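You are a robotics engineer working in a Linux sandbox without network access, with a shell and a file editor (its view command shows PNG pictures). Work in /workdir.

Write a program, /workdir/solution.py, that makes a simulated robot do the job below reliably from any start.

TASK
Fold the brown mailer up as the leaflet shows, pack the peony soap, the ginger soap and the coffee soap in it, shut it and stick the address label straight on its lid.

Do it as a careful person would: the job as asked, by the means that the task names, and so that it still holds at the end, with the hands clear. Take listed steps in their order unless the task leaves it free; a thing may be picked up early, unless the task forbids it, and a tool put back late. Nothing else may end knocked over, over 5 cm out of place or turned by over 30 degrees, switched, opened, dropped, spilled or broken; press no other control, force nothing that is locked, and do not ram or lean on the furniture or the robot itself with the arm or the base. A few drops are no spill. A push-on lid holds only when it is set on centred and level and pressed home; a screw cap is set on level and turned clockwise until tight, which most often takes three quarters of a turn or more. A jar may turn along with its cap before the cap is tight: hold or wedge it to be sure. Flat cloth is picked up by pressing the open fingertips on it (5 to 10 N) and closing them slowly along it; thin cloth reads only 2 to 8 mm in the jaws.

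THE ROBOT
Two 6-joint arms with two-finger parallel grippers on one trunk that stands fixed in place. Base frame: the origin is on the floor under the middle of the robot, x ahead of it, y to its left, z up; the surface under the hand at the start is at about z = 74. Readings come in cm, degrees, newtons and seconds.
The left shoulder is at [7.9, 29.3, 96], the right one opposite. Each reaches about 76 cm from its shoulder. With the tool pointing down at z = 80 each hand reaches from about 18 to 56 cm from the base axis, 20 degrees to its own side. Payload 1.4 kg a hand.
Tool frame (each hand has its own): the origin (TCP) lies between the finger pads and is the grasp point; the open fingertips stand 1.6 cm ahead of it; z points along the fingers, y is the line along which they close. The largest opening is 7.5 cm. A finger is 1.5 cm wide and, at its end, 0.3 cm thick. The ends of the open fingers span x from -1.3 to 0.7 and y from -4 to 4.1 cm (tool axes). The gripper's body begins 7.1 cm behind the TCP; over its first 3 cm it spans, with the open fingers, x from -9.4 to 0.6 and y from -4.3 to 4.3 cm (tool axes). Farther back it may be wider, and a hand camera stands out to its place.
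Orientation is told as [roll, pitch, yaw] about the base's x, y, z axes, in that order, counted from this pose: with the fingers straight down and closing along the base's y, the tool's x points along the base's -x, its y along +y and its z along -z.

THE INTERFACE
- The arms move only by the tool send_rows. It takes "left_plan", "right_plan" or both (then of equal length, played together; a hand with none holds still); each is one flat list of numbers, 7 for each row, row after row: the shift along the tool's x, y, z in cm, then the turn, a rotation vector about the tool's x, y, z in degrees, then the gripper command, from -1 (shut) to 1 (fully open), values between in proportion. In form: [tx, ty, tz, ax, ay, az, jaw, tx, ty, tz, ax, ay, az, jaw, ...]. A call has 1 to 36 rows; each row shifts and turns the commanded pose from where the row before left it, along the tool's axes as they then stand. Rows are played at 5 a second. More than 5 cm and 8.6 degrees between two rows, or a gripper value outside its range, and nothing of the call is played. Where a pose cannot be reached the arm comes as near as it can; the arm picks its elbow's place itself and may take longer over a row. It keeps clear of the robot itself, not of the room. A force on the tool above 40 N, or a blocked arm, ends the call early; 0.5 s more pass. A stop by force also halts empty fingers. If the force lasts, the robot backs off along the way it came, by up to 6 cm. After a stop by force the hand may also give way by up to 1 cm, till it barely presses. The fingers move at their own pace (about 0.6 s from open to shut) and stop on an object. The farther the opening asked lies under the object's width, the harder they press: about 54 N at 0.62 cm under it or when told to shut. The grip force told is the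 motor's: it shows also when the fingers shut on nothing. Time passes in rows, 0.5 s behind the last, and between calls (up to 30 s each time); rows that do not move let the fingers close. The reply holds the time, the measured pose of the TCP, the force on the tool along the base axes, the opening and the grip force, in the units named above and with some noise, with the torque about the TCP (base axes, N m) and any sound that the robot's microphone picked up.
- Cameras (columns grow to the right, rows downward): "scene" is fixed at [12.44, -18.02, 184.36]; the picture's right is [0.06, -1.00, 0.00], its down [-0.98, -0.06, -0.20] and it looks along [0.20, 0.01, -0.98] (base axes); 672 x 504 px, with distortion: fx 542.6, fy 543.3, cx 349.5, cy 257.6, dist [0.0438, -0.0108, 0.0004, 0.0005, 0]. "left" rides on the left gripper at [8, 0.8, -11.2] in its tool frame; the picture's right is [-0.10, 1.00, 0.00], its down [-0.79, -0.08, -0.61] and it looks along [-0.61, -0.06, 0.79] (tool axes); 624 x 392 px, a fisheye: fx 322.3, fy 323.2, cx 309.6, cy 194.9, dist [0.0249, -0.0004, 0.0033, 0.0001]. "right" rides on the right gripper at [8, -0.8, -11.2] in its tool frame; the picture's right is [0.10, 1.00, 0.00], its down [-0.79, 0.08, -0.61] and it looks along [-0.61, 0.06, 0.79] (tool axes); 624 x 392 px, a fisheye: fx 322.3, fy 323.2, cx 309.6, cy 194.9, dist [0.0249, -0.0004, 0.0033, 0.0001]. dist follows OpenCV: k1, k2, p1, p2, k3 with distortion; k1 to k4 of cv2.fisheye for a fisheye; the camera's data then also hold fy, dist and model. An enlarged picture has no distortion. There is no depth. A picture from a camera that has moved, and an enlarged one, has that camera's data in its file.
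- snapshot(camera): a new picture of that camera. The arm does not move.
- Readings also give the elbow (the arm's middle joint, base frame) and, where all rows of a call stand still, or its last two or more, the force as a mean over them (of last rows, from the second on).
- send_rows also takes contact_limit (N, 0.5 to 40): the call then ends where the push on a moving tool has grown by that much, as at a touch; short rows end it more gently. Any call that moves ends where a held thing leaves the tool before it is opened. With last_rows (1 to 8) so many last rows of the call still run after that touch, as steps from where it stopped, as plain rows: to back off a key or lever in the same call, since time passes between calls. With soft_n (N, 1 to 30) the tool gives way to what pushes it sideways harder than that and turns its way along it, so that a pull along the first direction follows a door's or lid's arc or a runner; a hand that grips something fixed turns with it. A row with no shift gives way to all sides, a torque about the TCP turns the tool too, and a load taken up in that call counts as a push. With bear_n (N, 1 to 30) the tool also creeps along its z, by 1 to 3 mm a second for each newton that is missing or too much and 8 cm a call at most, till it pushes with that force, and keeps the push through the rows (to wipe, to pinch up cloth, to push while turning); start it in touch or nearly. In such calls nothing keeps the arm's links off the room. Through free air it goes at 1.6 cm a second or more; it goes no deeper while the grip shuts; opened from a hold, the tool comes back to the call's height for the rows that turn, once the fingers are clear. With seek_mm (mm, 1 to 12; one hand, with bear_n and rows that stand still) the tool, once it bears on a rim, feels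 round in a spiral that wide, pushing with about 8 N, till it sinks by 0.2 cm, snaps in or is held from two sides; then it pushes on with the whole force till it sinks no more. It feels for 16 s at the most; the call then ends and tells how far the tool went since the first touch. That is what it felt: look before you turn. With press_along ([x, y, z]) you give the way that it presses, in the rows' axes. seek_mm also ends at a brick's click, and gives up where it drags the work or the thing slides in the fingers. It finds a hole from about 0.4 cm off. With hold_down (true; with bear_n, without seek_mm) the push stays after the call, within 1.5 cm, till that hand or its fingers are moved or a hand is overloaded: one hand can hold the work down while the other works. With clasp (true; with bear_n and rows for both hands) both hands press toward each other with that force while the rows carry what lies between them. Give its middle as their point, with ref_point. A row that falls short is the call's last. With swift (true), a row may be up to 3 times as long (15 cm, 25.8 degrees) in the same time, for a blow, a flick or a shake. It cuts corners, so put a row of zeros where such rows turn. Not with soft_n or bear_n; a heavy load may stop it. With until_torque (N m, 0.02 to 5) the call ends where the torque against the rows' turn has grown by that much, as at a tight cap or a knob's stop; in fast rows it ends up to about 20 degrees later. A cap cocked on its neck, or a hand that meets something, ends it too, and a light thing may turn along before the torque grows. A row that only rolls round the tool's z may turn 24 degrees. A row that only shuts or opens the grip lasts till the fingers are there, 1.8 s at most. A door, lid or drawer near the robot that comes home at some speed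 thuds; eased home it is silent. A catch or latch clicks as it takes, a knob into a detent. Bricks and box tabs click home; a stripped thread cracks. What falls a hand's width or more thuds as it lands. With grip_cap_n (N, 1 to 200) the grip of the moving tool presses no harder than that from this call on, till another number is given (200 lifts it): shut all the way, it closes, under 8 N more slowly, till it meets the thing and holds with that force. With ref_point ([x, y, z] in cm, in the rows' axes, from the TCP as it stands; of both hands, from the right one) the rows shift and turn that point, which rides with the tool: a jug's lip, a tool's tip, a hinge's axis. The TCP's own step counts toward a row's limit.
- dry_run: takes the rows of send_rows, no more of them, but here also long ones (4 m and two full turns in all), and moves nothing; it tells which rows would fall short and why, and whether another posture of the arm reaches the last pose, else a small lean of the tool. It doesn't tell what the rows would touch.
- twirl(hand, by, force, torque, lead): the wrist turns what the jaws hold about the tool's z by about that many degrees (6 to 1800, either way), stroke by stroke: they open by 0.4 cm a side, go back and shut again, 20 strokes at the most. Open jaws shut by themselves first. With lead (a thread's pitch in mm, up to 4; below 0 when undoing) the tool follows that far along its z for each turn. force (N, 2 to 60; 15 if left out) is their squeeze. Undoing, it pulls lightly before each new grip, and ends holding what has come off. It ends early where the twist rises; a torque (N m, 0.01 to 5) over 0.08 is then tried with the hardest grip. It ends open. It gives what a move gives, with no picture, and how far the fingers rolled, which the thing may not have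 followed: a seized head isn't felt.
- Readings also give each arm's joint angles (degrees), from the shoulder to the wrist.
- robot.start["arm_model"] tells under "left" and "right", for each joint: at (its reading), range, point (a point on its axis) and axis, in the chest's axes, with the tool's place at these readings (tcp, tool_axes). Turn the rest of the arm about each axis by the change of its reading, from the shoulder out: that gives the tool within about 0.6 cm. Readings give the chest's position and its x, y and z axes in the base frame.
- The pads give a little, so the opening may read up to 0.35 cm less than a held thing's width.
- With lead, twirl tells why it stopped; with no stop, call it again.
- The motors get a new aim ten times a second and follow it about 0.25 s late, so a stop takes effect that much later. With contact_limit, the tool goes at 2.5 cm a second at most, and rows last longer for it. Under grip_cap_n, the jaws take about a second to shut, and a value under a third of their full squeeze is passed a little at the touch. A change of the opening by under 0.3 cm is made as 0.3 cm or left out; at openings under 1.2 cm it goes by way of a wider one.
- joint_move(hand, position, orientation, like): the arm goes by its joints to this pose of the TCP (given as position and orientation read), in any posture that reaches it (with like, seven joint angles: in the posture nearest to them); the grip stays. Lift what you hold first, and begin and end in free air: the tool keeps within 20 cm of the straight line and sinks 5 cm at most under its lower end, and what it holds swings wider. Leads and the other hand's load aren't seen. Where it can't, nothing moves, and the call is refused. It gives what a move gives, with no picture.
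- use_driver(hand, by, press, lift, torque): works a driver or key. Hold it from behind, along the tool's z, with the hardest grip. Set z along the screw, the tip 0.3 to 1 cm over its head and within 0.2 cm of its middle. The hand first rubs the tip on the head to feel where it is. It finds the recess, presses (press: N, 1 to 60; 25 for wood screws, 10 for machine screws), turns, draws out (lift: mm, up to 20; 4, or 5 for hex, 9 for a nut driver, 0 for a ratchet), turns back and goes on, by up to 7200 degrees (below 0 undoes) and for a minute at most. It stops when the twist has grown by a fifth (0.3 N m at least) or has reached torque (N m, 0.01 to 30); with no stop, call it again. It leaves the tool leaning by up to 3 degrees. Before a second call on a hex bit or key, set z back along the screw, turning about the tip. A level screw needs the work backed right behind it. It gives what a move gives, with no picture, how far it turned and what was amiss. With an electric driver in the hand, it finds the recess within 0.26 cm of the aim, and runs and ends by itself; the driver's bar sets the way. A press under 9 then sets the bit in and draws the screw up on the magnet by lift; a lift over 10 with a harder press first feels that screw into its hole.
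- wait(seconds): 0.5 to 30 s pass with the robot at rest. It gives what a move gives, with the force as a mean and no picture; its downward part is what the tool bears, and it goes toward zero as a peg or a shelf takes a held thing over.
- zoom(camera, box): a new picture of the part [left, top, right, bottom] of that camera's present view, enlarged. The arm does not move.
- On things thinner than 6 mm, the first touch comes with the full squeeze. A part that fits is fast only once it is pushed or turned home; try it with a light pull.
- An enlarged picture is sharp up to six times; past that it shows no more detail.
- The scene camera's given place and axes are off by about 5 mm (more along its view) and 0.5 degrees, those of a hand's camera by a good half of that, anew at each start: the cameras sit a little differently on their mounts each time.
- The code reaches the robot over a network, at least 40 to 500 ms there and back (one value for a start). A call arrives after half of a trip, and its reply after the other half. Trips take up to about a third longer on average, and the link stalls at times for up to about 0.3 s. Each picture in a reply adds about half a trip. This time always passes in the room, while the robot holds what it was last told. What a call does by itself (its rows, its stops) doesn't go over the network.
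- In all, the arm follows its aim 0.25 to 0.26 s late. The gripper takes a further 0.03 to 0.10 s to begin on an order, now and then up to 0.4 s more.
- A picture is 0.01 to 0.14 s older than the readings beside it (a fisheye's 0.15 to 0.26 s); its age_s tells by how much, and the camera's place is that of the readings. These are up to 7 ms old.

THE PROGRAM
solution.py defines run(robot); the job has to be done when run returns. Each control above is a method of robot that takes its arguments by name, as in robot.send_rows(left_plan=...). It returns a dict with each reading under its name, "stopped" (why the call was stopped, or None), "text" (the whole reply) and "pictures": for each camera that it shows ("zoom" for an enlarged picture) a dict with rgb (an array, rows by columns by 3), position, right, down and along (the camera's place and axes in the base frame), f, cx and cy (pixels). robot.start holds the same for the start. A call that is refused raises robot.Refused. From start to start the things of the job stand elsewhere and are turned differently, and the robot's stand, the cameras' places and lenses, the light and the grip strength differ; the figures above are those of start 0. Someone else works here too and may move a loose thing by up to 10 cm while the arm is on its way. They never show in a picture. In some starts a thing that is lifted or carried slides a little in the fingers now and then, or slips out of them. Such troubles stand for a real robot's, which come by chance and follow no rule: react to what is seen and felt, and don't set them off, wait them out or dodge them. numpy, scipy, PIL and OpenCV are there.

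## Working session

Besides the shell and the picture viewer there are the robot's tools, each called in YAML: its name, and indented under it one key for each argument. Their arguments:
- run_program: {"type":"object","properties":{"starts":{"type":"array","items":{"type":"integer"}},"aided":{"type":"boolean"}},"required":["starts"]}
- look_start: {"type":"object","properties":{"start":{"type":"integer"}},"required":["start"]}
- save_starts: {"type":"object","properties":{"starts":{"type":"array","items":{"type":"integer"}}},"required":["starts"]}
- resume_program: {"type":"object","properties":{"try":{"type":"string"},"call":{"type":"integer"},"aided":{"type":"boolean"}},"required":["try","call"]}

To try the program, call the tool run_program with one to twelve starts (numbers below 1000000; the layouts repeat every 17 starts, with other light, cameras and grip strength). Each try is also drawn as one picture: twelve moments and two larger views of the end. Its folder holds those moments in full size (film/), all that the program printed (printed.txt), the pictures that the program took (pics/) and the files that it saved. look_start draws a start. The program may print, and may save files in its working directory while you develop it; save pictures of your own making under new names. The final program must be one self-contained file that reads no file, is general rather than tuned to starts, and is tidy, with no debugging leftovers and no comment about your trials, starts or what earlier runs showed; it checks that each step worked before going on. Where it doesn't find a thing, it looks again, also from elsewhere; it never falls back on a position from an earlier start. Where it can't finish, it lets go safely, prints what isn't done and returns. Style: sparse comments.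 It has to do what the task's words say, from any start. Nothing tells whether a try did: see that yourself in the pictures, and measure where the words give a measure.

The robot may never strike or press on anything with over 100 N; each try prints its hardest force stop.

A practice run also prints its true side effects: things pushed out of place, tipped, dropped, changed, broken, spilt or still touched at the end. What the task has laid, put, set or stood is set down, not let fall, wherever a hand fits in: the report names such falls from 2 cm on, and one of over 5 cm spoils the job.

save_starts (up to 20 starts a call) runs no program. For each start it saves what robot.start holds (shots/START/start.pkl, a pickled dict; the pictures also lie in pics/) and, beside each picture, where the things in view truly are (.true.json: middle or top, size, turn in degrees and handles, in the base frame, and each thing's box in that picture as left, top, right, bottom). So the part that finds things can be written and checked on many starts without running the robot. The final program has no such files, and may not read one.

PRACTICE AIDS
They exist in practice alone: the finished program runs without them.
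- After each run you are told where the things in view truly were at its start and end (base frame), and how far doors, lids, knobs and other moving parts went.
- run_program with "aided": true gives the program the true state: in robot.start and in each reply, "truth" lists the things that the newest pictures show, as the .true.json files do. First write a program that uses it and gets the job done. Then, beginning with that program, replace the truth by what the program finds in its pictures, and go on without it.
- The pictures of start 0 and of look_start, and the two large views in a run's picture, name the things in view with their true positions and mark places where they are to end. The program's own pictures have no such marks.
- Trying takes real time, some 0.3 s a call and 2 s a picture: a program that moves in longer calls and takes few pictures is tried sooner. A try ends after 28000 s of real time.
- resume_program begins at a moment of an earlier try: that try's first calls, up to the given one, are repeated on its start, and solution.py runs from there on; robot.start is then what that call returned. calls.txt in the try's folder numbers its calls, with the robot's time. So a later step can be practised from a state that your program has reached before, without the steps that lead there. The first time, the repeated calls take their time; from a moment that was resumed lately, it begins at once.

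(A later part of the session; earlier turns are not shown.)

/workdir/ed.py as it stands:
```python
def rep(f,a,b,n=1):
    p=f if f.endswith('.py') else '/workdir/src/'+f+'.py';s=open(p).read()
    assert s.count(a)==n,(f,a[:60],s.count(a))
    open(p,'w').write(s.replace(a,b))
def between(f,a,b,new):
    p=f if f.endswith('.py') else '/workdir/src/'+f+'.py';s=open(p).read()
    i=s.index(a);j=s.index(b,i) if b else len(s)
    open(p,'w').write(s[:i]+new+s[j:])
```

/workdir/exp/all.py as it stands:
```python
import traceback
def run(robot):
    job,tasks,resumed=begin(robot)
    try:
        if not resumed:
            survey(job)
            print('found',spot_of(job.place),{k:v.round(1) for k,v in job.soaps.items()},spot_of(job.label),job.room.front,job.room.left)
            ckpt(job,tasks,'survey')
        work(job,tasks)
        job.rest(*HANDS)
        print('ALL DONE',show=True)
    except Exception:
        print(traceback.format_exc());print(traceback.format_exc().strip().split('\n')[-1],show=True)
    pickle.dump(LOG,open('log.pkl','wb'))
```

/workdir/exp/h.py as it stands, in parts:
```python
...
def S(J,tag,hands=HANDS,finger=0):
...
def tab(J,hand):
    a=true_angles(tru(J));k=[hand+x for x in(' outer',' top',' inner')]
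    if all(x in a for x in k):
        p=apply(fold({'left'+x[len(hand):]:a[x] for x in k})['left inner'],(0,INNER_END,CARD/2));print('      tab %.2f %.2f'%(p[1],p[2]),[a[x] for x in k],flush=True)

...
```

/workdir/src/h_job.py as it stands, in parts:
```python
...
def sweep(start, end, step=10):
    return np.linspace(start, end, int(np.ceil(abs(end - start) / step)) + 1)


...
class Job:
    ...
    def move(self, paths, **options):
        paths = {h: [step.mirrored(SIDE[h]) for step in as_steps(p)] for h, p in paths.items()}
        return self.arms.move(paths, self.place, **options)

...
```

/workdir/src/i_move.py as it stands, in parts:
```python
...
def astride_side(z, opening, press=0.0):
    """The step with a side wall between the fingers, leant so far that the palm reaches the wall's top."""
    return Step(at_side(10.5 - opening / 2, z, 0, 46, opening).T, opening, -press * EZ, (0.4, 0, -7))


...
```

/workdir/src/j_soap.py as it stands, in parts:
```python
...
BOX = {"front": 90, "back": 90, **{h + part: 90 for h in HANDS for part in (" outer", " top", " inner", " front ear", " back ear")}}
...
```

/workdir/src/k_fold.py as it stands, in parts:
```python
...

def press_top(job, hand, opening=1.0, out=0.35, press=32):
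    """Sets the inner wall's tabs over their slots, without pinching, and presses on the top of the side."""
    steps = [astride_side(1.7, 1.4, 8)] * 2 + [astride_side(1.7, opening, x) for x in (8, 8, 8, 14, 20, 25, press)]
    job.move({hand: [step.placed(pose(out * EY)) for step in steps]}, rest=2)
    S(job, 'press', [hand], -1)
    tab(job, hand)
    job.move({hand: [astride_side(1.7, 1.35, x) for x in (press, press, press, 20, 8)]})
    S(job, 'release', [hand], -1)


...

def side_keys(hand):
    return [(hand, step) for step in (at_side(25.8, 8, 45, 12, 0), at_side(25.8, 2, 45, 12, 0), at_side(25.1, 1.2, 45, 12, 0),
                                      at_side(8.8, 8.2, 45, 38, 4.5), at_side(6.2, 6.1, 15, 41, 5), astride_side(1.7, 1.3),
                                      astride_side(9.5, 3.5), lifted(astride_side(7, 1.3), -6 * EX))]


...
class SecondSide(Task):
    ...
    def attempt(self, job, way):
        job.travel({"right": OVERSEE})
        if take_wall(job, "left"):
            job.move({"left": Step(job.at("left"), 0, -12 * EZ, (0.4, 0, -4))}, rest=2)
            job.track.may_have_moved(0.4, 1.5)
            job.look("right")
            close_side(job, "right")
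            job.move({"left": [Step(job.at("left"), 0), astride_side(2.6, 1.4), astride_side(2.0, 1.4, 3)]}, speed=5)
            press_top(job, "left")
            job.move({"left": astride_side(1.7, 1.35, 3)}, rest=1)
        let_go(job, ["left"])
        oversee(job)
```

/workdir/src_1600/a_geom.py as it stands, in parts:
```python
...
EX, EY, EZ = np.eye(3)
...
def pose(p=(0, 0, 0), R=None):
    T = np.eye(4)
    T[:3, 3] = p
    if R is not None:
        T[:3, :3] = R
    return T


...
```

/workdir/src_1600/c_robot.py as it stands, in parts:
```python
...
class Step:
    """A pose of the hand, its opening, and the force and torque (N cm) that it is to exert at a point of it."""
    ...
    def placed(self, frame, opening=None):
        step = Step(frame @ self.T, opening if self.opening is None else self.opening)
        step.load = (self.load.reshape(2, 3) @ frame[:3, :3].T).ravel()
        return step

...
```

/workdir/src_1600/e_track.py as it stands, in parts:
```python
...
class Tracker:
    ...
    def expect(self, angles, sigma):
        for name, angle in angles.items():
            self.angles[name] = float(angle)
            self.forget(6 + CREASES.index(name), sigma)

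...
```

```bash
cd /workdir && cat > /tmp/e1.py <<'EOF'
exec(open('/workdir/ed.py').read())
between('k_fold','def press_top(','def side_keys(','''def press_top(job, hand, press, out=0.3, spread=0.0):
    """Sets the inner wall's tabs over their slots, without pinching, presses on the top of the side and lets it slip on."""
    def pressing(opening, force):
        step = astride_side(1.7, opening, force).placed(pose(out * EY))
        step.load += Step(step.T, force=spread * EY).load
        return step

    job.move({hand: [astride_side(1.7, 1.4, 6)] * 2 + [pressing(0.98, x) for x in (6, 6, *sweep(6, press, 5))]}, rest=2)
    S(job, 'press', [hand], -1)
    tab(job, hand)
    job.move({hand: [astride_side(1.7, 1.35, x) for x in (press, press, *sweep(press, 8, 12))]})
    S(job, 'release', [hand], -1)


def lock_side(job, hand):
    """Works the top of a side down, gently at first, till its tabs click, and seats it."""
    gentle = [(14, 0.3), (14, 0), (14, 0, 4), (16, 0.3, 3), (16, 0, 5)]
    for manner in gentle + [(24, 0.3), (30, 0.1), (32, 0.45), (18, 0.1, 4), (32, 0)]:
        press_top(job, hand, *manner)
        if job.arms.sounds.count("click") >= 2:
            press_top(job, hand, 24)
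            job.locked.append(hand)
            job.track.expect({name: 90 for name in BOX if name.startswith(hand)}, 0.3)
            job.track.expect({"front": 89.5, "back": 89.5}, 1)
            break
    job.move({hand: astride_side(1.7, 1.35, 3)}, rest=1)


''')
rep('k_fold','            press_top(job, "left")\n','            press_top(job, "left", 26)\n')
EOF
python3 /tmp/e1.py && cat ed.py && sed -n '/^def press_top/,/^def side_keys/p' src/k_fold.py && ./build.sh exp/all.py && cat locks.py
```

```text
def rep(f,a,b,n=1):
    p=f if f.endswith('.py') else '/workdir/src/'+f+'.py';s=open(p).read()
    assert s.count(a)==n,(f,a[:60],s.count(a))
    open(p,'w').write(s.replace(a,b))
def between(f,a,b,new):
    p=f if f.endswith('.py') else '/workdir/src/'+f+'.py';s=open(p).read()
    i=s.index(a);j=s.index(b,i) if b else len(s)
    open(p,'w').write(s[:i]+new+s[j:])
def press_top(job, hand, press, out=0.3, spread=0.0):
    """Sets the inner wall's tabs over their slots, without pinching, presses on the top of the side and lets it slip on."""
    def pressing(opening, force):
        step = astride_side(1.7, opening, force).placed(pose(out * EY))
        step.load += Step(step.T, force=spread * EY).load
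        return step

    job.move({hand: [astride_side(1.7, 1.4, 6)] * 2 + [pressing(0.98, x) for x in (6, 6, *sweep(6, press, 5))]}, rest=2)
    S(job, 'press', [hand], -1)
    tab(job, hand)
    job.move({hand: [astride_side(1.7, 1.35, x) for x in (press, press, *sweep(press, 8, 12))]})
    S(job, 'release', [hand], -1)


def lock_side(job, hand):
    """Works the top of a side down, gently at first, till its tabs click, and seats it."""
    gentle = [(14, 0.3), (14, 0), (14, 0, 4), (16, 0.3, 3), (16, 0, 5)]
    for manner in gentle + [(24, 0.3), (30, 0.1), (32, 0.45), (18, 0.1, 4), (32, 0)]:
        press_top(job, hand, *manner)
        if job.arms.sounds.count("click") >= 2:
            press_top(job, hand, 24)
            job.locked.append(hand)
            job.track.expect({name: 90 for name in BOX if name.startswith(hand)}, 0.3)
            job.track.expect({"front": 89.5, "back": 89.5}, 1)
            break
    job.move({hand: astride_side(1.7, 1.35, 3)}, rest=1)


def side_keys(hand):
import glob,re,sys
for f in sorted(glob.glob('runs/*/log.txt')):
    if f[5:8]<sys.argv[1]: continue
    out='';L=open(f).read().split('\n')
    for i,l in enumerate(L):
        m=re.match(r'\* the (\w+) side did not lock way (\d) ease (\S+) at (\[.*?\])',l)
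        if m: out+=f'\n{f[5:-8]} {m[1][0]} {[round(float(x)) for x in m[4][1:-1].split()]} '
        if l.startswith('felt'): out+=' |'
        if l.startswith('press '):
            st=re.search(r'row (\d+) \(\w+ hand\): (the arm was b|the force|the held)',l)
            t=re.search(r'tab (\S+) (\S+) \[\S+, (\S+),',L[i+1])
            F=re.search(r'x\[(.*?)\]',l)[1].split()[-1]
            out+=f" {l[6]}{'' if not st else st[2][4].upper()+st[1]}:{F}({t[1]},{t[3][:2]})" if t else f' {l[6]}?'
    if out: print(out[1:])
```

run_program:
  starts: [17,21,23,31]
  aided: true

```text
start 17: the program ran to its end; ended at 923 s after 401 calls; force stops 0; side effects: none; picture: runs/095_start17/film.png
truly, at the start (base frame, cm): brown mailer middle [45.0, -3.6, 74.1], turned -120.0 degrees; peony soap middle [26.4, 17.3, 75.0], turned 1.0 degrees; brown mailer inside top [45.4, -3.8, 74.3], turned -120.0 degrees; ginger soap middle [38.5, 25.2, 75.0], turned -83.0 degrees; coffee soap middle [50.2, 24.1, 75.0], turned 161.0 degrees; address label middle [28.6, -42.6, 81.6], turned -104.0 degrees; brown mailer right front ear middle [30.5, -10.3, 74.1], turned to -0.0 degrees (shut 90.0, open 0.0); brown mailer right wall top middle [35.9, -19.1, 74.1], turned to 0.0 degrees (shut 90.0, open 0.0); brown mailer right outer wall middle [37.8, -15.9, 74.1], turned to -0.0 degrees (shut 90.0, open 0.0); brown mailer right inner wall middle [34.0, -22.3, 74.1], turned to 0.0 degrees (shut 90.0, open 0.0); brown mailer front wall middle [37.0, 1.1, 74.1], turned to 0.0 degrees (shut 90.0, open 0.0); brown mailer left front ear middle [43.8, 12.4, 74.1], turned to -0.0 degrees (shut 90.0, open 0.0); brown mailer right back ear middle [46.3, -19.6, 74.1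], turned to 0.0 degrees (shut 90.0, open 0.0); brown mailer left outer wall middle [52.3, 8.7, 74.1], turned to -0.0 degrees (shut 90.0, open 0.0); brown mailer back wall middle [53.1, -8.3, 74.1], turned to -0.0 degrees (shut 90.0, open 0.0); brown mailer left wall top middle [54.1, 11.9, 74.1], turned to 0.0 degrees (shut 90.0, open 0.0)
truly, at the end (base frame, cm): address label middle [39.9, 1.6, 80.9], turned -95.0 degrees; label feeder middle [33.7, -43.9, 77.7], turned -104.0 degrees; brown mailer left wall top middle [41.2, 13.1, 80.9], turned to 90.9 degrees (shut 90.0, open 0.0); brown mailer left inner wall middle [41.1, 12.8, 77.6], turned to 88.5 degrees (shut 90.0, open 0.0); foot bung middle [29.0, -55.5, 75.7], turned -90.0 degrees; foot bung middle [38.5, -55.5, 75.7], turned -90.0 degrees; brown mailer right wall top middle [39.0, -7.8, 81.0], turned to 89.8 degrees (shut 90.0, open 0.0); foot bung middle [48.0, -55.5, 75.7], turned -90.0 degrees; brown mailer right outer wall middle [38.9, -8.1, 77.6], turned to 89.6 degrees (shut 90.0, open 0.0); mould pipe middle [29.0, -65.0, 79.5], turned 0.0 degrees; mould pipe middle [38.5, -65.0, 79.5], turned 0.0 degrees; brown mailer lid middle [40.1, 2.7, 80.7], turned to 91.5 degrees (shut 90.0, open 0.0); brown mailer front wall middle [34.2, 3.3, 77.5], turned to 89.4 degrees (shut 90.0, open 0.0); brown mailer tuck flap middle [34.5, 3.3, 77.4], turned to 88.1 degrees (shut 90.0, open 0.0); mould pipe middle [48.0, -65.0, 79.5], turned 0.0 degrees; leaflet middle [67.9, -47.5, 87.3], turned -90.0 degrees
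truly, parts that move: brown mailer right front ear turns from 90 (shut) to 0 (open) degrees: -0 at the start, -78.5 to 172 on the way, 89.5 at the end; brown mailer right wall top turns from 90 (shut) to 0 (open) degrees: 0 at the start, -0.7 to 91.7 on the way, 89.8 at the end; brown mailer right outer wall turns from 90 (shut) to 0 (open) degrees: -0 at the start, -0.1 to 90.4 on the way, 89.6 at the end; brown mailer right inner wall turns from 90 (shut) to 0 (open) degrees: 0 at the start, 0 to 122.9 on the way, 89.6 at the end; brown mailer front wall turns from 90 (shut) to 0 (open) degrees: 0 at the start, 0 to 161.6 on the way, 89.4 at the end; brown mailer left front ear turns from 90 (shut) to 0 (open) degrees: -0 at the start, -78.5 to 172 on the way, 89.5 at the end; brown mailer right back ear turns from 90 (shut) to 0 (open) degrees: 0 at the start, 0 to 172 on the way, 89.5 at the end; brown mailer left outer wall turns from 90 (shut) to 0 (open) degrees: -0 at the start, -0.1 to 90.5 on the way, 89.6 at the end
ALL DONE

start 21: the program ran to its end; ended at 1066 s after 415 calls; force stops 0; side effects: none; picture: runs/095_start21/film.png
truly, at the start (base frame, cm): brown mailer middle [42.6, 8.1, 74.1], turned -72.0 degrees; peony soap middle [34.9, 39.2, 75.0], turned -101.0 degrees; brown mailer inside top [43.0, 8.3, 74.3], turned -72.0 degrees; ginger soap middle [45.6, 38.6, 75.0], turned 83.0 degrees; coffee soap middle [60.7, 37.3, 75.0], turned -105.0 degrees; address label middle [54.9, -25.2, 81.6], turned -90.0 degrees; mould pipe middle [39.0, -50.0, 79.5], turned 0.0 degrees; foot bung middle [39.0, -40.5, 75.7], turned -90.0 degrees; brown mailer left inner wall middle [35.8, 28.7, 74.1], turned to 0.0 degrees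 (shut 90.0, open 0.0); brown mailer left wall top middle [36.9, 25.2, 74.1], turned to 0.0 degrees (shut 90.0, open 0.0); brown mailer left outer wall middle [38.1, 21.6, 74.1], turned to -0.0 degrees (shut 90.0, open 0.0); brown mailer left front ear middle [29.8, 17.7, 74.1], turned to -0.0 degrees (shut 90.0, open 0.0); brown mailer left back ear middle [47.2, 23.5, 74.1], turned to 0.0 degrees (shut 90.0, open 0.0); mould pipe middle [48.5, -50.0, 79.5], turned 0.0 degrees; foot bung middle [48.5, -40.5, 75.7], turned -90.0 degrees; brown mailer left lid wing middle [56.3, 25.6, 74.1], turned to 0.0 degrees (shut 90.0, open 0.0)
truly, at the end (base frame, cm): address label middle [39.3, 2.4, 80.9], turned -94.0 degrees; foot bung middle [39.0, -40.5, 75.7], turned -90.0 degrees; mould pipe middle [39.0, -50.0, 79.5], turned 0.0 degrees; brown mailer left wall top middle [39.5, 14.1, 81.0], turned to 87.6 degrees (shut 90.0, open 0.0); foot bung middle [48.5, -40.5, 75.7], turned -90.0 degrees; mould pipe middle [48.5, -50.0, 79.5], turned 0.0 degrees; brown mailer left outer wall middle [39.5, 14.4, 77.6], turned to 89.6 degrees (shut 90.0, open 0.0); brown mailer left inner wall middle [39.5, 13.7, 77.6], turned to 91.8 degrees (shut 90.0, open 0.0); brown mailer left lid wing middle [39.6, 12.7, 78.3], turned to 103.0 degrees (shut 90.0, open 0.0); brown mailer right wall top middle [38.8, -6.9, 81.0], turned to 88.2 degrees (shut 90.0, open 0.0); foot bung middle [58.0, -40.5, 75.7], turned -90.0 degrees; brown mailer right outer wall middle [38.8, -7.3, 77.6], turned to 89.6 degrees (shut 90.0, open 0.0); mould pipe middle [58.0, -50.0, 79.5], turned 0.0 degrees; label feeder middle [60.2, -25.2, 77.7], turned -89.0 degrees; brown mailer lid middle [39.2, 3.6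, 80.7], turned to 91.5 degrees (shut 90.0, open 0.0); brown mailer front wall middle [33.2, 3.8, 77.5], turned to 89.4 degrees (shut 90.0, open 0.0)
truly, parts that move: brown mailer left inner wall turns from 90 (shut) to 0 (open) degrees: 0 at the start, 0 to 121.5 on the way, 91.8 at the end; brown mailer left wall top turns from 90 (shut) to 0 (open) degrees: 0 at the start, -0.7 to 91.7 on the way, 87.6 at the end; brown mailer left outer wall turns from 90 (shut) to 0 (open) degrees: -0 at the start, -0.1 to 90.5 on the way, 89.6 at the end; brown mailer left front ear turns from 90 (shut) to 0 (open) degrees: -0 at the start, -78.5 to 172 on the way, 89.5 at the end; brown mailer left back ear turns from 90 (shut) to 0 (open) degrees: 0 at the start, 0 to 172 on the way, 89.5 at the end; brown mailer left lid wing turns from 90 (shut) to 0 (open) degrees: 0 at the start, 0 to 172 on the way, 103 at the end; brown mailer right front ear turns from 90 (shut) to 0 (open) degrees: -0 at the start, -78.5 to 172 on the way, 89.5 at the end; brown mailer front wall turns from 90 (shut) to 0 (open) degrees: 0 at the start, 0 to 161.6 on the way, 89.4 at the end
ALL DONE

start 23: the program ran to its end; ended at 904 s after 386 calls; force stops 0; side effects: none; picture: runs/095_start23/film.png
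truly, at the start (base frame, cm): brown mailer middle [44.6, 1.8, 74.1], turned -101.0 degrees; peony soap middle [36.8, 26.9, 75.0], turned -116.0 degrees; brown mailer inside top [45.0, 1.8, 74.3], turned -101.0 degrees; ginger soap middle [47.1, 33.7, 75.0], turned -72.0 degrees; coffee soap middle [57.7, 28.0, 75.0], turned -156.0 degrees; address label middle [44.0, -31.9, 81.6], turned -94.0 degrees; brown mailer right front ear middle [33.1, -9.3, 74.1], turned to -0.0 degrees (shut 90.0, open 0.0); brown mailer front wall middle [35.5, 3.6, 74.1], turned to 0.0 degrees (shut 90.0, open 0.0); brown mailer right outer wall middle [41.9, -12.1, 74.1], turned to -0.0 degrees (shut 90.0, open 0.0); brown mailer right wall top middle [41.2, -15.8, 74.1], turned to 0.0 degrees (shut 90.0, open 0.0); brown mailer right inner wall middle [40.5, -19.4, 74.1], turned to 0.0 degrees (shut 90.0, open 0.0); brown mailer right back ear middle [51.1, -12.8, 74.1], turned to 0.0 degrees (shut 90.0, open 0.0); brown mailer left front ear middle [38.1, 16.5, 74.1], turned to -0.0 degrees (shut 90.0, open 0.0); brown mailer back wall middle [53.7, 0.1, 74.1], turned to -0.0 degrees (shut 90.0, open 0.0); brown mailer left outer wall middle [47.3, 15.8, 74.1], turned to -0.0 degrees (shut 90.0, open 0.0); label feeder middle [49.3, -32.3, 77.7], turned -94.0 degrees
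truly, at the end (base frame, cm): address label middle [39.7, -2.4, 80.9], turned -97.0 degrees; foot bung middle [39.0, -45.5, 75.7], turned -90.0 degrees; label feeder middle [49.3, -32.3, 77.7], turned -94.0 degrees; mould pipe middle [39.0, -55.0, 79.5], turned 0.0 degrees; foot bung middle [48.5, -45.5, 75.7], turned -90.0 degrees; brown mailer right wall top middle [38.4, -11.6, 81.0], turned to 88.0 degrees (shut 90.0, open 0.0); brown mailer right outer wall middle [38.3, -11.9, 77.6], turned to 89.6 degrees (shut 90.0, open 0.0); brown mailer left wall top middle [40.3, 9.4, 80.9], turned to 90.5 degrees (shut 90.0, open 0.0); mould pipe middle [48.5, -55.0, 79.5], turned 0.0 degrees; brown mailer right lid wing middle [38.6, -10.2, 78.2], turned to 103.1 degrees (shut 90.0, open 0.0); brown mailer left outer wall middle [40.4, 9.7, 77.6], turned to 89.6 degrees (shut 90.0, open 0.0); brown mailer left inner wall middle [40.3, 9.0, 77.6], turned to 88.9 degrees (shut 90.0, open 0.0); foot bung middle [58.0, -45.5, 75.7], turned -90.0 degrees; mould pipe middle [58.0, -55.0, 79.5], turned 0.0 degrees; brown mailer lid middle [39.4, -1.1, 80.7], turned to 91.5 degrees (shut 90.0, open 0.0); brown mailer front wall middle [33.4, -0.5, 77.5], turned to 89.4 degrees (shut 90.0, open 0.0)
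truly, parts that move: brown mailer right front ear turns from 90 (shut) to 0 (open) degrees: -0 at the start, -76.7 to 172 on the way, 89.5 at the end; brown mailer front wall turns from 90 (shut) to 0 (open) degrees: 0 at the start, 0 to 161.2 on the way, 89.4 at the end; brown mailer right outer wall turns from 90 (shut) to 0 (open) degrees: -0 at the start, -0.1 to 90.4 on the way, 89.6 at the end; brown mailer right wall top turns from 90 (shut) to 0 (open) degrees: 0 at the start, -0.5 to 90.6 on the way, 88 at the end; brown mailer right inner wall turns from 90 (shut) to 0 (open) degrees: 0 at the start, 0 to 127.3 on the way, 91.4 at the end; brown mailer right back ear turns from 90 (shut) to 0 (open) degrees: 0 at the start, 0 to 172 on the way, 89.5 at the end; brown mailer left front ear turns from 90 (shut) to 0 (open) degrees: -0 at the start, -76.7 to 172 on the way, 89.5 at the end; brown mailer back wall turns from 90 (shut) to 0 (open) degrees: -0 at the start, -0.1 to 91.1 on the way, 90.8 at the end
ALL DONE

start 31: the program ran to its end; ended at 928 s after 394 calls; force stops 0; side effects: none; picture: runs/095_start31/film.png
truly, at the start (base frame, cm): brown mailer middle [46.9, 9.3, 74.1], turned -67.0 degrees; peony soap middle [70.5, 37.5, 75.0], turned 160.0 degrees; brown mailer inside top [47.3, 9.5, 74.3], turned -67.0 degrees; ginger soap middle [57.1, 38.4, 75.0], turned 2.0 degrees; coffee soap middle [46.6, 37.9, 75.0], turned -8.0 degrees; address label middle [43.8, -19.2, 81.6], turned -123.0 degrees; brown mailer front wall middle [38.4, 5.6, 74.1], turned to 0.0 degrees (shut 90.0, open 0.0); brown mailer right front ear middle [43.7, -6.4, 74.1], turned to -0.0 degrees (shut 90.0, open 0.0); brown mailer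 left front ear middle [33.3, 17.7, 74.1], turned to -0.0 degrees (shut 90.0, open 0.0); label feeder middle [48.3, -22.1, 77.7], turned -123.0 degrees; brown mailer right outer wall middle [52.6, -3.7, 74.1], turned to -0.0 degrees (shut 90.0, open 0.0); brown mailer right wall top middle [54.1, -7.2, 74.1], turned to 0.0 degrees (shut 90.0, open 0.0); brown mailer right inner wall middle [55.5, -10.5, 74.1], turned to 0.0 degrees (shut 90.0, open 0.0); brown mailer left outer wall middle [41.2, 22.4, 74.1], turned to -0.0 degrees (shut 90.0, open 0.0); brown mailer left inner wall middle [38.3, 29.2, 74.1], turned to 0.0 degrees (shut 90.0, open 0.0); brown mailer left wall top middle [39.7, 25.8, 74.1], turned to 0.0 degrees (shut 90.0, open 0.0)
truly, at the end (base frame, cm): brown mailer middle [53.4, 19.4, 74.1], turned -137.0 degrees; peony soap middle [58.0, 22.2, 75.3], turned 131.0 degrees; ginger soap middle [53.8, 18.7, 75.3], turned -48.0 degrees; coffee soap middle [75.4, 34.0, 75.0], turned 65.0 degrees; address label middle [43.8, -19.2, 81.6], turned -123.0 degrees; foot bung middle [44.0, -40.5, 75.7], turned -90.0 degrees; mould pipe middle [44.0, -50.0, 79.5], turned 0.0 degrees; label feeder middle [48.3, -22.1, 77.7], turned -123.0 degrees; foot bung middle [53.5, -40.5, 75.7], turned -90.0 degrees; mould pipe middle [53.5, -50.0, 79.5], turned 0.0 degrees; brown mailer left wall top middle [61.1, 26.5, 81.0], turned to 90.3 degrees (shut 90.0, open 0.0); foot bung middle [63.0, -40.5, 75.7], turned -90.0 degrees; brown mailer left outer wall middle [61.4, 26.7, 77.6], turned to 89.6 degrees (shut 90.0, open 0.0); brown mailer left inner wall middle [60.9, 26.3, 77.6], turned to 89.1 degrees (shut 90.0, open 0.0); mould pipe middle [63.0, -50.0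, 79.5], turned 0.0 degrees; brown mailer left lid wing middle [66.6, 23.1, 86.7], turned to -1.5 degrees (shut 90.0, open 0.0)
truly, parts that move: brown mailer front wall turns from 90 (shut) to 0 (open) degrees: 0 at the start, 0 to 159.4 on the way, 89.5 at the end; brown mailer right front ear turns from 90 (shut) to 0 (open) degrees: -0 at the start, -74.9 to 172 on the way, 89.5 at the end; brown mailer left front ear turns from 90 (shut) to 0 (open) degrees: -0 at the start, -74.9 to 172 on the way, 89.5 at the end; brown mailer right outer wall turns from 90 (shut) to 0 (open) degrees: -0 at the start, -0.1 to 90.4 on the way, 89.6 at the end; brown mailer right wall top turns from 90 (shut) to 0 (open) degrees: 0 at the start, -0.6 to 89.6 on the way, 89.1 at the end; brown mailer right inner wall turns from 90 (shut) to 0 (open) degrees: 0 at the start, -0.1 to 123.8 on the way, 90.3 at the end; brown mailer left outer wall turns from 90 (shut) to 0 (open) degrees: -0 at the start, -0.1 to 90.5 on the way, 89.6 at the end; brown mailer left inner wall turns from 90 (shut) to 0 (open) degrees: 0 at the start, -0.1 to 124.7 on the way, 89.1 at the end
<run_path>.Failed: the coffee soap is not packed
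```

```bash
cd /workdir && python3 locks.py 095; grep -n -v "^press\|^release\|^      tab\|^roll\|^  look\|^seek" runs/095_start31/log.txt | cut -c1-210 | awk '/right side did not lock/{p=1} p' | head -120
```

```text
095_start17 l [40, -2, -2]  | l:-14.(10.15,65) l:-12.(10.10,73) l:-12.(10.15,80) l:-19.(10.15,85)
095_start17 r [40, 2, -5]  | r:-11.(10.14,66) r:-10.(10.14,73) r:-12.(10.15,80) r:-17.(10.16,81) l:-24.(10.15,89)
095_start21 l [41, 7, -9]  | l:-19.(10.14,67) l:-15.(9.91,68) l:-16.(10.14,69) l:-18.(10.15,71) l:-18.(10.15,80) l:-22.(10.15,91)
095_start21 r [42, 7, -11]  | r:-11.(10.14,63) r:-11.(10.01,68) r:-12.(10.14,84) r:-17.(10.15,90) l:-26.(10.14,90)
095_start23 l [40, 5, -15]  | l:-17.(10.15,62) l:-16.(10.15,80) l:-23.(10.14,83)
095_start23 r [41, 5, -17]  | r:-11.(10.09,65) r:-9.(9.96,68) r:-11.(10.02,68) r:-12.(10.15,76) r:-15.(10.15,88) l:-25.(10.14,90)
095_start31 l [41, 10, -10]  | l:-13.(10.14,61) l:-13.(10.15,72) l:-12.(10.15,77) l:-19.(10.14,81)
095_start31 r [45, 20, -19]  | r:-9.(10.14,70) r:-9.(9.99,68) r:-10.(9.91,68) r:-11.(10.12,76) r:-14.(10.15,89) l:-15.(10.14,89)
165:* the right side did not lock way 0 ease 4 at [ 45.18 20.16 -19.37] M[0.2 0.3] 0  
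166:wall l[ 2.5 10.6 2.6] e[ 0. -0. -0.][-0. -0. 0.] x[ 1. 0. -2.] w0.8 g55 M[0.3 0.6] 0 li95 
169:arc r[1.7 8.2 9.2] e[-0.2 -0.6 1.1][-2. -0. -1.] x[ 1. -1. -2.] w4.4 M[0.3 0.5] 0 rbe92 ri49 ro90 rt12 
171:  !! 269 |stopped in row 5 (right hand): the held thing left the tool; the commanded pose is now the measured one
173:felt r[2.3 9.4 2.3] e[-0.1 -0.6 0.6][-1. -1. -1.] x[ 1. 0. -5.] w0.8 g45 M[0.3 0.6] 0 ri122 rt57 
194:== call 293 t674 ok
195:plan M[0.1 0.3] 0  
196:* the peony soap is not packed way 0 ease 14 at [ 45.71 20.95 -18.15] M[0.1 0.3] 0  
197:peony (0.8, 36, 180, 0, 0) [ 0.72 0.41 21.2 ] 0.79 M[0.1 0.3] 0  
198:== call 296 t683 NOT DONE
199:plan M[0.1 0.3] 0  
200:peony (0, 41, 180, -13, -22) [ 0.04 -0.03 -0.4 ] 0.73 M[0.1 0.3] 0 B89 
201:soap l[13.6 24.9 1.2] e[ 0.2 0.1 -0. ][ 0. -0. 0.] x[ 1. -0. -1.] w4.7 g27 M[0.1 0.3] 0  
202:laid [ 39.5 40. 180. ] l[-11.6 16.1 1.6] e[ 0.2 -0.1 0.7][-0. -1. -0.] x[ 2. 1. -3.] w4.7 g26 M[0.1 0.3] 0  
203:plan M[0.1 0.3] 0  
204:* the peony soap is not packed way 0 ease 14 at [ 45.71 20.95 -18.15] M[0.1 0.3] 0  
205:peony (0.8, 36, 180, 0, 0) [ 0.14 0.07 -15. ] 0.94 M[0.1 0.3] 0  
206:soap l[-11. 16.3 0.7] e[-0. -0. -0.][ 0. -0. -0.] x[ 0. 0. -0.] w4.6 g27 M[0.1 0.3] 0  
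209:slot l[1.6 4.9 1.3] e[0. 0. 0.2][ 0. -0. 0.] x[ 4. 1. -6.] w4.6 g27 M[0.2 0.3] 0  
212:filled True M[0.2 0.3] -0  
213:== call 322 t737 ok
214:plan M[0.2 0.3] -0  
215:* the ginger soap is not packed way 0 ease 14 at [ 45.58 21.01 -17.83] M[0.2 0.3] -0  
216:ginger (-1.2, 22, 0, 0, 0) [-0.36 0.12 0. ] 0.98 M[0.2 0.3] -0  
217:soap l[ 1.4 23. 0.6] e[-0.1 0.1 -0.2][0. 0. 0.] x[ 0. 0. -2.] w4.5 g28 M[0.2 0.3] -0  
220:slot l[-0.6 -0.2 0.9] e[-0.2 -0.2 0.2][-0. 0. -0.] x[ 2. 0. -4.] w4.5 g29 M[0.4 0.3] 1  
223:filled True M[0.4 0.3] 1  
224:== call 336 t764 ok
225:plan M[0.4 0.3] 1  
226:* the coffee soap is not packed way 0 ease 14 at [ 45.65 20.98 -17.6 ] M[0.4 0.3] 1  
227:coffee (1.5, 42, 180, 0, 0) [0.26 0.01 0. ] 0.56 M[ 3.1 -0.6] -17 lw-3 
228:soap l[18.9 22.7 3.2] e[-2.1 -0.9 2.5][ 0. -1. -2.] x[ 1. 2. -1.] w0.0 M[ 3.2 -0.5] -17  
229:== call 344 t784 NOT DONE
230:plan M[ 3.2 -0.5] -17  
231:* the coffee soap is not packed way 0 ease 14 at [ 45.65 20.98 -17.6 ] M[ 3.2 -0.5] -17  
232:== call 355 t812 NOT DONE
233:plan M[ 3.3 -0.6] -18  
234:coffee (-2.4, 48, 0, -10, 14) [-0.59 1.01 2.2 ] 0.79 M[ 5.4 -1.8] -30 L-2 
235:soap l[19.1 19.6 2. ] e[ 0.4 -0.4 1.1][-1. 0. -2.] x[ 1. 1. -0.] w0.0 M[ 6.5 -0.8] -26  
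236:plan M[ 6.7 -0.7] -26  
237:* the coffee soap is not packed way 0 ease 14 at [ 45.65 20.98 -17.6 ] M[ 6.7 -0.7] -26  
238:coffee (1.5, 42, 0, 0, 0) [ 2.29 -0.68 6.53] 0.78 M[ 6.7 -0.7] -26  
239:soap l[18.5 22.6 1.6] e[-4.2 -1. 0.8][ 1. -4. 1.] x[-3. -1. 0.] w0.0 M[7.6 0.9] -27  
240:  !! 372 |left hand out of reach, approached as far as the arm can: row 1 (row 1: the arm is stretched; short by 0.0 cm and 3.0 degrees)
241:== call 373 t855 NOT DONE
242:plan M[7.6 0.9] -27  
243:* the coffee soap is not packed way 0 ease 14 at [ 45.65 20.98 -17.6 ] M[7.6 0.9] -27  
244:coffee (1.5, 42, 0, 0, 0) [ 2.49 -1.4 13. ] 0.93 M[7.6 0.9] -27  
245:== call 375 t858 NOT DONE
246:plan M[7.6 0.9] -27  
247:* the coffee soap is not packed way 0 ease 14 at [ 45.65 20.98 -17.6 ] M[7.6 0.9] -27  
248:== call 380 t876 NOT DONE
249:plan M[7.8 0.8] -28  
250:* the coffee soap is not packed way 0 ease 14 at [ 45.65 20.98 -17.6 ] M[7.8 0.8] -28  
251:== call 386 t900 NOT DONE
252:plan M[7.9 0.8] -29  
253:* the coffee soap is not packed way 0 ease 14 at [ 45.65 20.98 -17.6 ] M[7.9 0.8] -29  
254:  !! 391 |stopped in row 32 (left hand): the arm was blocked; the commanded pose is now the measured one
255:== call 394 t928 NOT DONE
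256:Traceback (most recent call last):
257:  File "solution.py", line 2868, in run
258:    work(job,tasks)
259:    ~~~~^^^^^^^^^^^
260:  File "solution.py", line 2703, in work
261:    raise Failed(task.trouble)
262:<run_path>.Failed: the coffee soap is not packed
263:
264:<run_path>.Failed: the coffee soap is not packed
```

View /workdir/runs/095_start31/film.png

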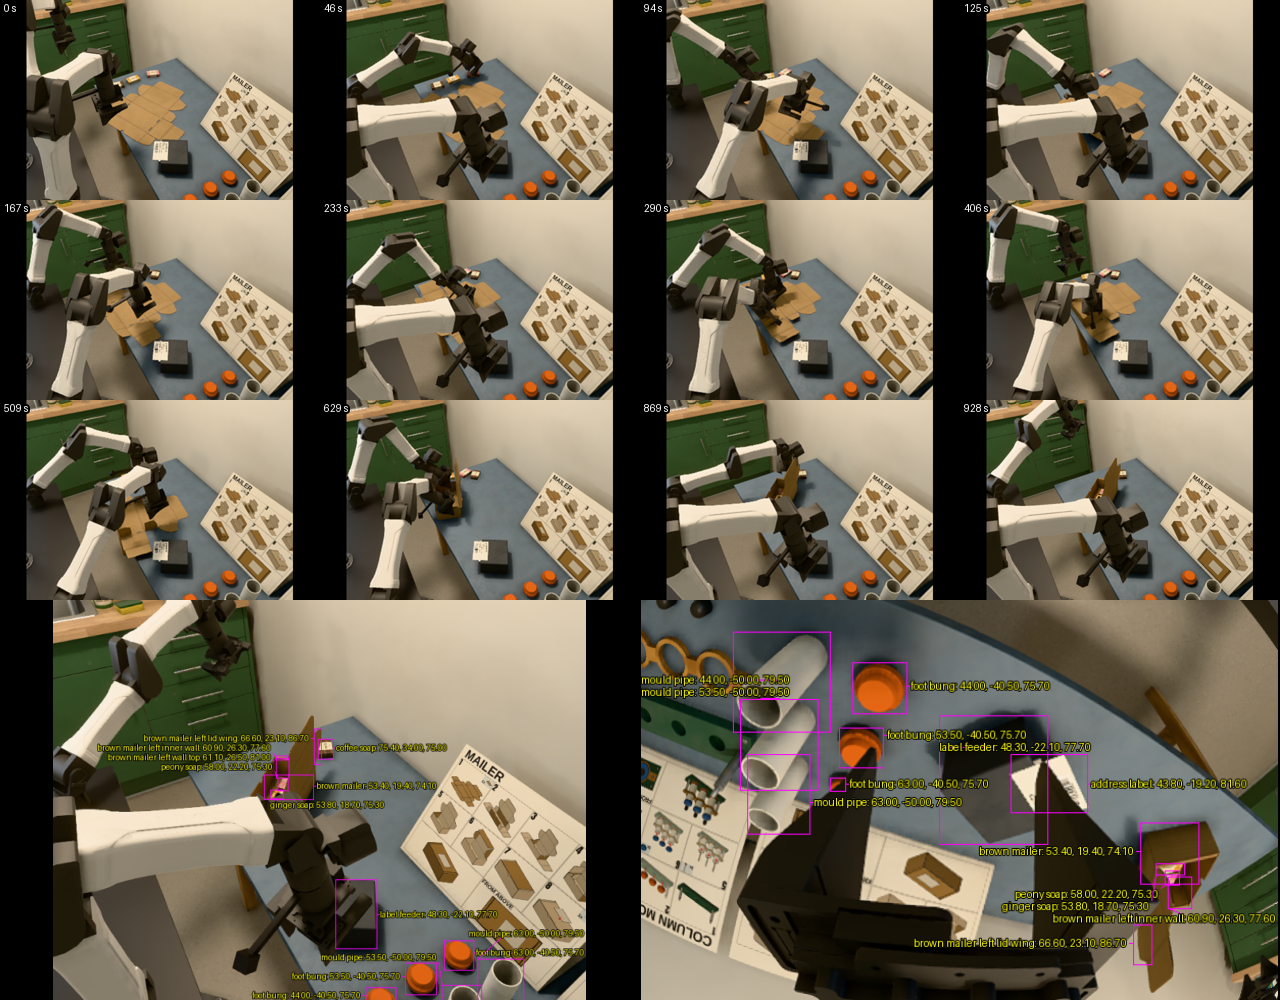

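```bash
cd /workdir && grep -n "^plan\|^laid\|^found\|^peony\|^ginger\|^coffee\|^\* \|== call" runs/095_start31/log.txt | cut -c1-200 | head -75; cat src/g_room.py; sed -n '/^def hand_parts/,/^class /p' src/*.py | head -60; grep -n "WING_END\|^HALF_X" src/d_mailer.py | head
```

```text
2:found [46.45  9.21 23.67] {'peony': array([ 69.7,  37.3, 160.8]), 'ginger': array([55.9, 38. ,  2.7]), 'coffee': array([ 46.2,  37.5, 172.8])} [ 43.59 -19.09 -33.02] 33.5 46.5
3:== call 10 t13 survey
4:plan M[ 0.4 -0.1] -1  
5:peony (0, 41, 180, 13, 22) [ 0.57 -0.16 1.4 ] 0.60 M[ 0.4 -0.1] -1  
7:laid [ 65.5 40. 180. ] l[30. 20.6 1.9] e[0.2 0.1 1. ][-0. -1. 0.] x[ 2. 0. -3.] w4.7 g27 M[ 0.4 -0.1] -1  
8:plan M[ 0.4 -0.1] -1  
9:ginger (0, 15, 0, 0, 0) [ 0.73 -0.01 -0.8 ] 0.84 M[ 0.4 -0.1] -1  
11:laid [ 55.5 42. -15. ] l[21.1 26.6 0.7] e[-0.3 0.2 0.3][0. 1. 0.] x[ 1. -0. -3.] w4.6 g26 M[ 0.4 -0.1] -1  
12:plan M[ 0.4 -0.1] -1  
21:== call 39 t98 calibrated
22:* the front flap would not lift way 5 ease 11 at [46.42 9.35 23.58] M[ 0.4 -0.2] -1  
29:== call 50 t125 ok
30:plan [[39.0, 8.0, 0.0], [40.5, 10.0, -10.0], [42.0, 8.0, 0.0], [42.0, 18.0, 0.0], [45.0, 20.0, -20.0]] M[ 0.5 -0.1] -1  
31:coffee (-2.4, 48, 180, 0, 0) [ 0.44 0.08 -1.53] 0.79 M[ 0.5 -0.1] -1  
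33:laid [ 71.5 36. 225. ] l[31.9 13.4 0.9] e[ 0.1 -0.1 0.5][ 0. -0. 0.] x[ 1. -0. -2.] w4.5 g25 M[ 0.5 -0.1] -1  
34:plan [[39.0, 8.0, 0.0], [40.5, 10.0, -10.0], [42.0, 8.0, 0.0], [42.0, 18.0, 0.0], [43.5, 24.0, 10.0]] M[ 0.5 -0.1] -1  
40:plan M[0.4 0. ] 0  
41:* the left back ear flap would not lift way 0 ease 14 at [42.89 16.23 4.91] M[0.4 0. ] 0  
48:== call 76 t192 ok
49:plan M[0.3 0.1] -0  
50:* the left inner flap would not lift way 0 ease 14 at [42.87 16.47 5.35] M[0.3 0.1] -0  
57:== call 84 t212 ok
58:plan M[0.5 0.2] 0  
59:* the right back ear flap would not lift way 4 ease 13 at [42.51 16.88 4.84] M[0.5 0.2] 0  
66:== call 94 t237 ok
67:plan M[0.6 0. ] -0  
68:* the right inner flap would not lift way 5 ease 7 at [42.65 16.93 4.41] M[0.6 0. ] -0  
75:== call 104 t260 ok
76:plan M[0.5 0. ] -1  
77:* the front would not stand up way 3 ease 14 at [42.8 16.73 3.97] M[0.5 0. ] -1  
84:== call 122 t301 ok
85:plan M[0.4 0.1] -1  
86:* the left front ear would not stay in way 0 ease 14 at [42.92 16.69 3.59] M[0.4 0.1] -1  
90:== call 134 t332 NOT DONE
91:plan M[0.4 0.1] -1  
92:* the left front ear would not stay in way 0 ease 14 at [42.74 16.72 3.54] M[0.4 0.1] -1  
96:== call 146 t362 ok
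97:plan M[0.4 0.1] -1  
98:* the right front ear would not stay in way 0 ease 14 at [42.64 16.69 3.61] M[0.4 0.1] -1  
102:== call 158 t392 ok
103:plan M[0.3 0.1] -1  
104:* the left back ear would not stand up way 9 ease 14 at [42.8 16.71 3.58] M[0.3 0.1] -1  
112:== call 176 t430 ok
113:plan M[0.4 0.1] -0  
114:* the right back ear would not stand up way 1 ease 14 at [42.75 16.66 3.48] M[0.4 0.1] -0  
120:== call 189 t463 ok
121:plan [[39.0, 8.0, 0.0], [40.5, 10.0, -10.0], [42.0, 8.0, 0.0], [43.5, 24.0, 10.0]] M[0.4 0. ] -1  
127:plan [[39.0, 8.0, 0.0], [40.5, 10.0, -10.0], [42.0, 8.0, 0.0], [43.5, 24.0, 10.0]] M[0.4 0.2] -0  
133:plan M[0.5 0.1] -0  
134:* the left side did not lock way 1 ease 9 at [40.63 10.19 -9.9 ] M[0.5 0.1] -0  
159:== call 249 t584 ok
160:plan [[39.0, 8.0, 0.0], [42.0, 8.0, 0.0], [45.0, 20.0, -20.0]] M[0.3 0.3] -0  
164:plan M[0.2 0.3] 0  
165:* the right side did not lock way 0 ease 4 at [ 45.18 20.16 -19.37] M[0.2 0.3] 0  
194:== call 293 t674 ok
195:plan M[0.1 0.3] 0  
196:* the peony soap is not packed way 0 ease 14 at [ 45.71 20.95 -18.15] M[0.1 0.3] 0  
197:peony (0.8, 36, 180, 0, 0) [ 0.72 0.41 21.2 ] 0.79 M[0.1 0.3] 0  
198:== call 296 t683 NOT DONE
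199:plan M[0.1 0.3] 0  
200:peony (0, 41, 180, -13, -22) [ 0.04 -0.03 -0.4 ] 0.73 M[0.1 0.3] 0 B89 
202:laid [ 39.5 40. 180. ] l[-11.6 16.1 1.6] e[ 0.2 -0.1 0.7][-0. -1. -0.] x[ 2. 1. -3.] w4.7 g26 M[0.1 0.3] 0  
203:plan M[0.1 0.3] 0  
204:* the peony soap is not packed way 0 ease 14 at [ 45.71 20.95 -18.15] M[0.1 0.3] 0  
205:peony (0.8, 36, 180, 0, 0) [ 0.14 0.07 -15. ] 0.94 M[0.1 0.3] 0  
213:== call 322 t737 ok
214:plan M[0.2 0.3] -0  
215:* the ginger soap is not packed way 0 ease 14 at [ 45.58 21.01 -17.83] M[0.2 0.3] -0  
216:ginger (-1.2, 22, 0, 0, 0) [-0.36 0.12 0. ] 0.98 M[0.2 0.3] -0  
224:== call 336 t764 ok
225:plan M[0.4 0.3] 1  
226:* the coffee soap is not packed way 0 ease 14 at [ 45.65 20.98 -17.6 ] M[0.4 0.3] 1  
227:coffee (1.5, 42, 180, 0, 0) [0.26 0.01 0. ] 0.56 M[ 3.1 -0.6] -17 lw-3 
229:== call 344 t784 NOT DONE
230:plan M[ 3.2 -0.5] -17  


class Block:
    """An upright box on the table, given by its extent in a frame."""

    def __init__(self, frame, x, y, height):
        self.back, self.low, self.high = inv(frame), vec(x[0], y[0], -9), vec(x[1], y[1], height)

    def distance(self, points):
        local = apply(self.back, points)
        out = np.maximum(self.low - local, local - self.high)
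        return norm(np.maximum(out, 0)) + np.minimum(out.max(axis=-1), 0)


def soap_block(spot):
    return Block(on_table(*spot), *[(-x / 2, x / 2) for x in SOAP[:2]], SOAP[2])


def feeder_block(label):
    return Block(on_table(*spot_of(label)), (-3.0, 11.4), (-6.0, 6.0), LABEL_Z + 0.2)


def box_blocks(place, open_lid=True):
    walls = Block(place, (-HALF_X - 0.3, HALF_X + 0.3), (-HALF_Y - 0.2, HALF_Y + 0.2), 7.1)
    return [walls, Block(place, (HALF_X - 0.6, HALF_X + 1.2), (-WING_END, WING_END), 25)][:1 + open_lid]


class Room:
    """The table from above: its front and left edge, and what stands on it."""

    CORNER = vec(0, -70)

    def __init__(self, views, place, soaps, label):
        cells = laid_at(np.zeros(3), spots((0, 99, 1), (-70, 69, 1), (0, 0, 1))).reshape(100, 140, 3)
        votes = np.nan_to_num([view.values(view.foreign, cells) for view in views])
        bare = ndimage.binary_opening(votes.min(axis=0) < -0.5, iterations=2)
        known = [soap_block(spot).distance(cells) < 4 for spot in soaps] + [feeder_block(label).distance(cells) < 3]
        known.append(depth_in(apply(inv(place), cells)[..., None, :2]).max(axis=-1) > -2.5)
        parts = ndimage.label(bare | np.any(known, axis=0))[0]
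        free = parts == np.bincount(parts[parts > 0]).argmax()
        bare &= free & (votes.sum(axis=0) < -0.3)
        self.front = np.percentile(np.argmax(bare, axis=0)[bare.any(axis=0)], 25) - 0.5
        self.left = 69.5 - np.percentile(np.argmax(bare[:, ::-1], axis=1)[bare.any(axis=1)], 30)
        free |= (cells[..., 0] < self.front + 2.5) | (cells[..., 1] > self.left - 2.5)
        self.open = ndimage.distance_transform_edt(ndimage.binary_closing(np.pad(free, 4, "edge"), iterations=2)[4:-4, 4:-4]) - 0.5
        self.feeder = feeder_block(label)

    def inset(self, points):
        """How far points lie inside the table's edges."""
        return np.minimum(points[..., 0] - self.front, self.left - points[..., 1])

    def clearance(self, points, blocks=()):
        """The least distance of each set of points from all that stands on the table."""
        i, j = np.moveaxis(np.int32(np.clip(points[..., :2] - self.CORNER + 0.5, 0, np.subtract(self.open.shape, 1))), -1, 0)
        least = np.maximum(self.open[i, j], points[..., 2] - TABLE - 16).min(axis=-1)
        for block in (self.feeder, *blocks):
            low = (points[..., 2] < TABLE + block.high[2] + 3).reshape(-1, points.shape[-2]).any(axis=0)
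            least = np.minimum(least, block.distance(points[..., low, :]).min(axis=-1, initial=9))
        return np.minimum(least, points[..., 0].min(axis=-1) - 14)
def hand_parts(hand, opening):
    """The hand as convex pieces in its tool frame."""
    finger = [(1.6, -0.4, 0.25), (0.0, -1.4, 0.45), (-1.7, -3.0, 0.7), (-5.5, -6.8, 2.3), (-7.1, -7.6, 2.3)]
    parts = []
    for s in (1, -1):
        rings = [box_corners((x, 0.65), (s * opening / 2, s * (opening / 2 + thick)), (z,)) for z, x, thick in finger]
        parts += [np.vstack(rings[:3]), np.vstack(rings[2:])]
    y = 0.8 * SIDE[hand]
    return parts + [box_corners((-9.4, 0.6), (-4.3, 4.3), (-7.1, -10.1)),
                    box_corners((-7.6, -1.2), (-3.2, 3.2), (-10.1, -20.0)),
                    np.vstack([box_corners((-1.5,), (-1.2, 1.2), (-11, -14)), box_corners((9,), (y - 1, y + 1), (-13, -15))]),
                    box_corners((6.3, 11.5), (y - 2.2, y + 2.2), (-10.2, -15.5))]


def hand_points(hand, opening):
    """Points spread over the hand, in its tool frame."""
    points = np.vstack([(part + (part[:, None] - part) * s).reshape(-1, 3)
                        for part in hand_parts(hand, opening) for s in (0, 1 / 3)])
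    points = points[np.argsort(-norm(points - (-2, 0, -9)))]
    return points[np.unique(np.round(points / 2.2), axis=0, return_index=True)[1]]


def signed(image):
    return np.clip(2 * image - 1, -1, 1)


class View:
5:HALF_X, HALF_Y, WALL = 5.9, 10.8, 6.75
8:EAR_Y, EAR_END, WING_Y, WING_END = 10.5, 15.95, 9.73, 15.57
27:            (17.8, WING_END), (21.4, WING_END), (23.45, WING_Y)]
```

```bash
cd /workdir && cat off.py dryplan.py
```

```text
import glob,pickle
for _f in sorted(glob.glob('/workdir/src/[a-y]_*.py'))+['/workdir/dev.py']: exec(compile(open(_f).read(),_f,'exec'))
class FakeRobot:
    def __init__(s,i): s.start=pickle.load(open(f'/workdir/shots/{i}/start.pkl','rb'))
import builtins,json
P=builtins.print
def job_at(run,n):
    ck=max([f for f in glob.glob(f'/workdir/runs/{run}/ck_*.pkl') if int(f.split('_')[-1][:-4])<=n],key=lambda f:int(f.split('_')[-1][:-4]))
    J=Job.__new__(Job);J.__dict__.update(load(ck)[0]);return J
def pic(run,name):
    d=json.load(open(f'/workdir/runs/{run}/pics/{name}.json'));d['rgb']=cv2.imread(f'/workdir/runs/{run}/pics/{name}.png')[...,::-1].copy();return d
exec(open('/workdir/off.py').read())
import sys,time
print=P
def S(J,tag,*a):
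    if tag.startswith('laid'): print('     ',tag)
def take_soap(J,kind,grasp): print('   take',kind,grasp,J.soaps[kind].round(0));return True
def holds_soap(J): return True
Job.rest=lambda *a:None
Arms.move=lambda *a,**k:None
def slide_blank(J,route): print('   move',route[-1]);J.track.place=on_table(*route[-1])
carry_box=clasp_box=slide_blank
def dry(run,moved=None):
    J=job_at(run,14);J.misses=[];J.shifts=[];J.packing=None
    if moved: J.soaps.update({k:np.array(v,float) for k,v in moved.items()})
    print('=====',run,spot_of(J.place).round(0),{k:v.round(0).tolist() for k,v in J.soaps.items()},J.room.front,J.room.left)
    tasks=all_tasks()
    for i,t in enumerate(tasks):
        t0=time.time()
        make_room(J,tasks[i:]);sp=spot_of(J.place);e=t.ease(J,sp[None])[:,0]
        near={k:round(float(soap_block(s).distance(busy_points(J,[t],[sp],sp[None])).min(initial=9)),1) for k,s in J.soaps.items()}
        print(f'{t.trouble[4:22]:20s} way {e.argmax()} ease {e.max():.0f} {time.time()-t0:.1f}s',{k:v for k,v in near.items() if v<1} or '',end=' ')
        if t.soap: print(best_grasp(J,t.soap,packing_grasps(),J.place),end='');J.soaps.pop(t.soap)
        print()
        if isinstance(t,Pry): J.track.expect({t.name:22},1)
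        elif hasattr(t,'name'): J.track.expect({t.name:88},1)
        elif isinstance(t,FirstSide): J.locked.append('left');J.track.expect(SecondSide.shape,1)
        elif isinstance(t,SecondSide): J.locked.append('right');J.track.expect(BOX,1)
        elif isinstance(t,TuckIn): J.track.expect(SHUT,1)
if __name__=='__main__':
    for r in sys.argv[1:]:
        if '+' in r: dry(r[:-1],{'peony':(74.75,33.1,165)})
        else: dry(r)
```

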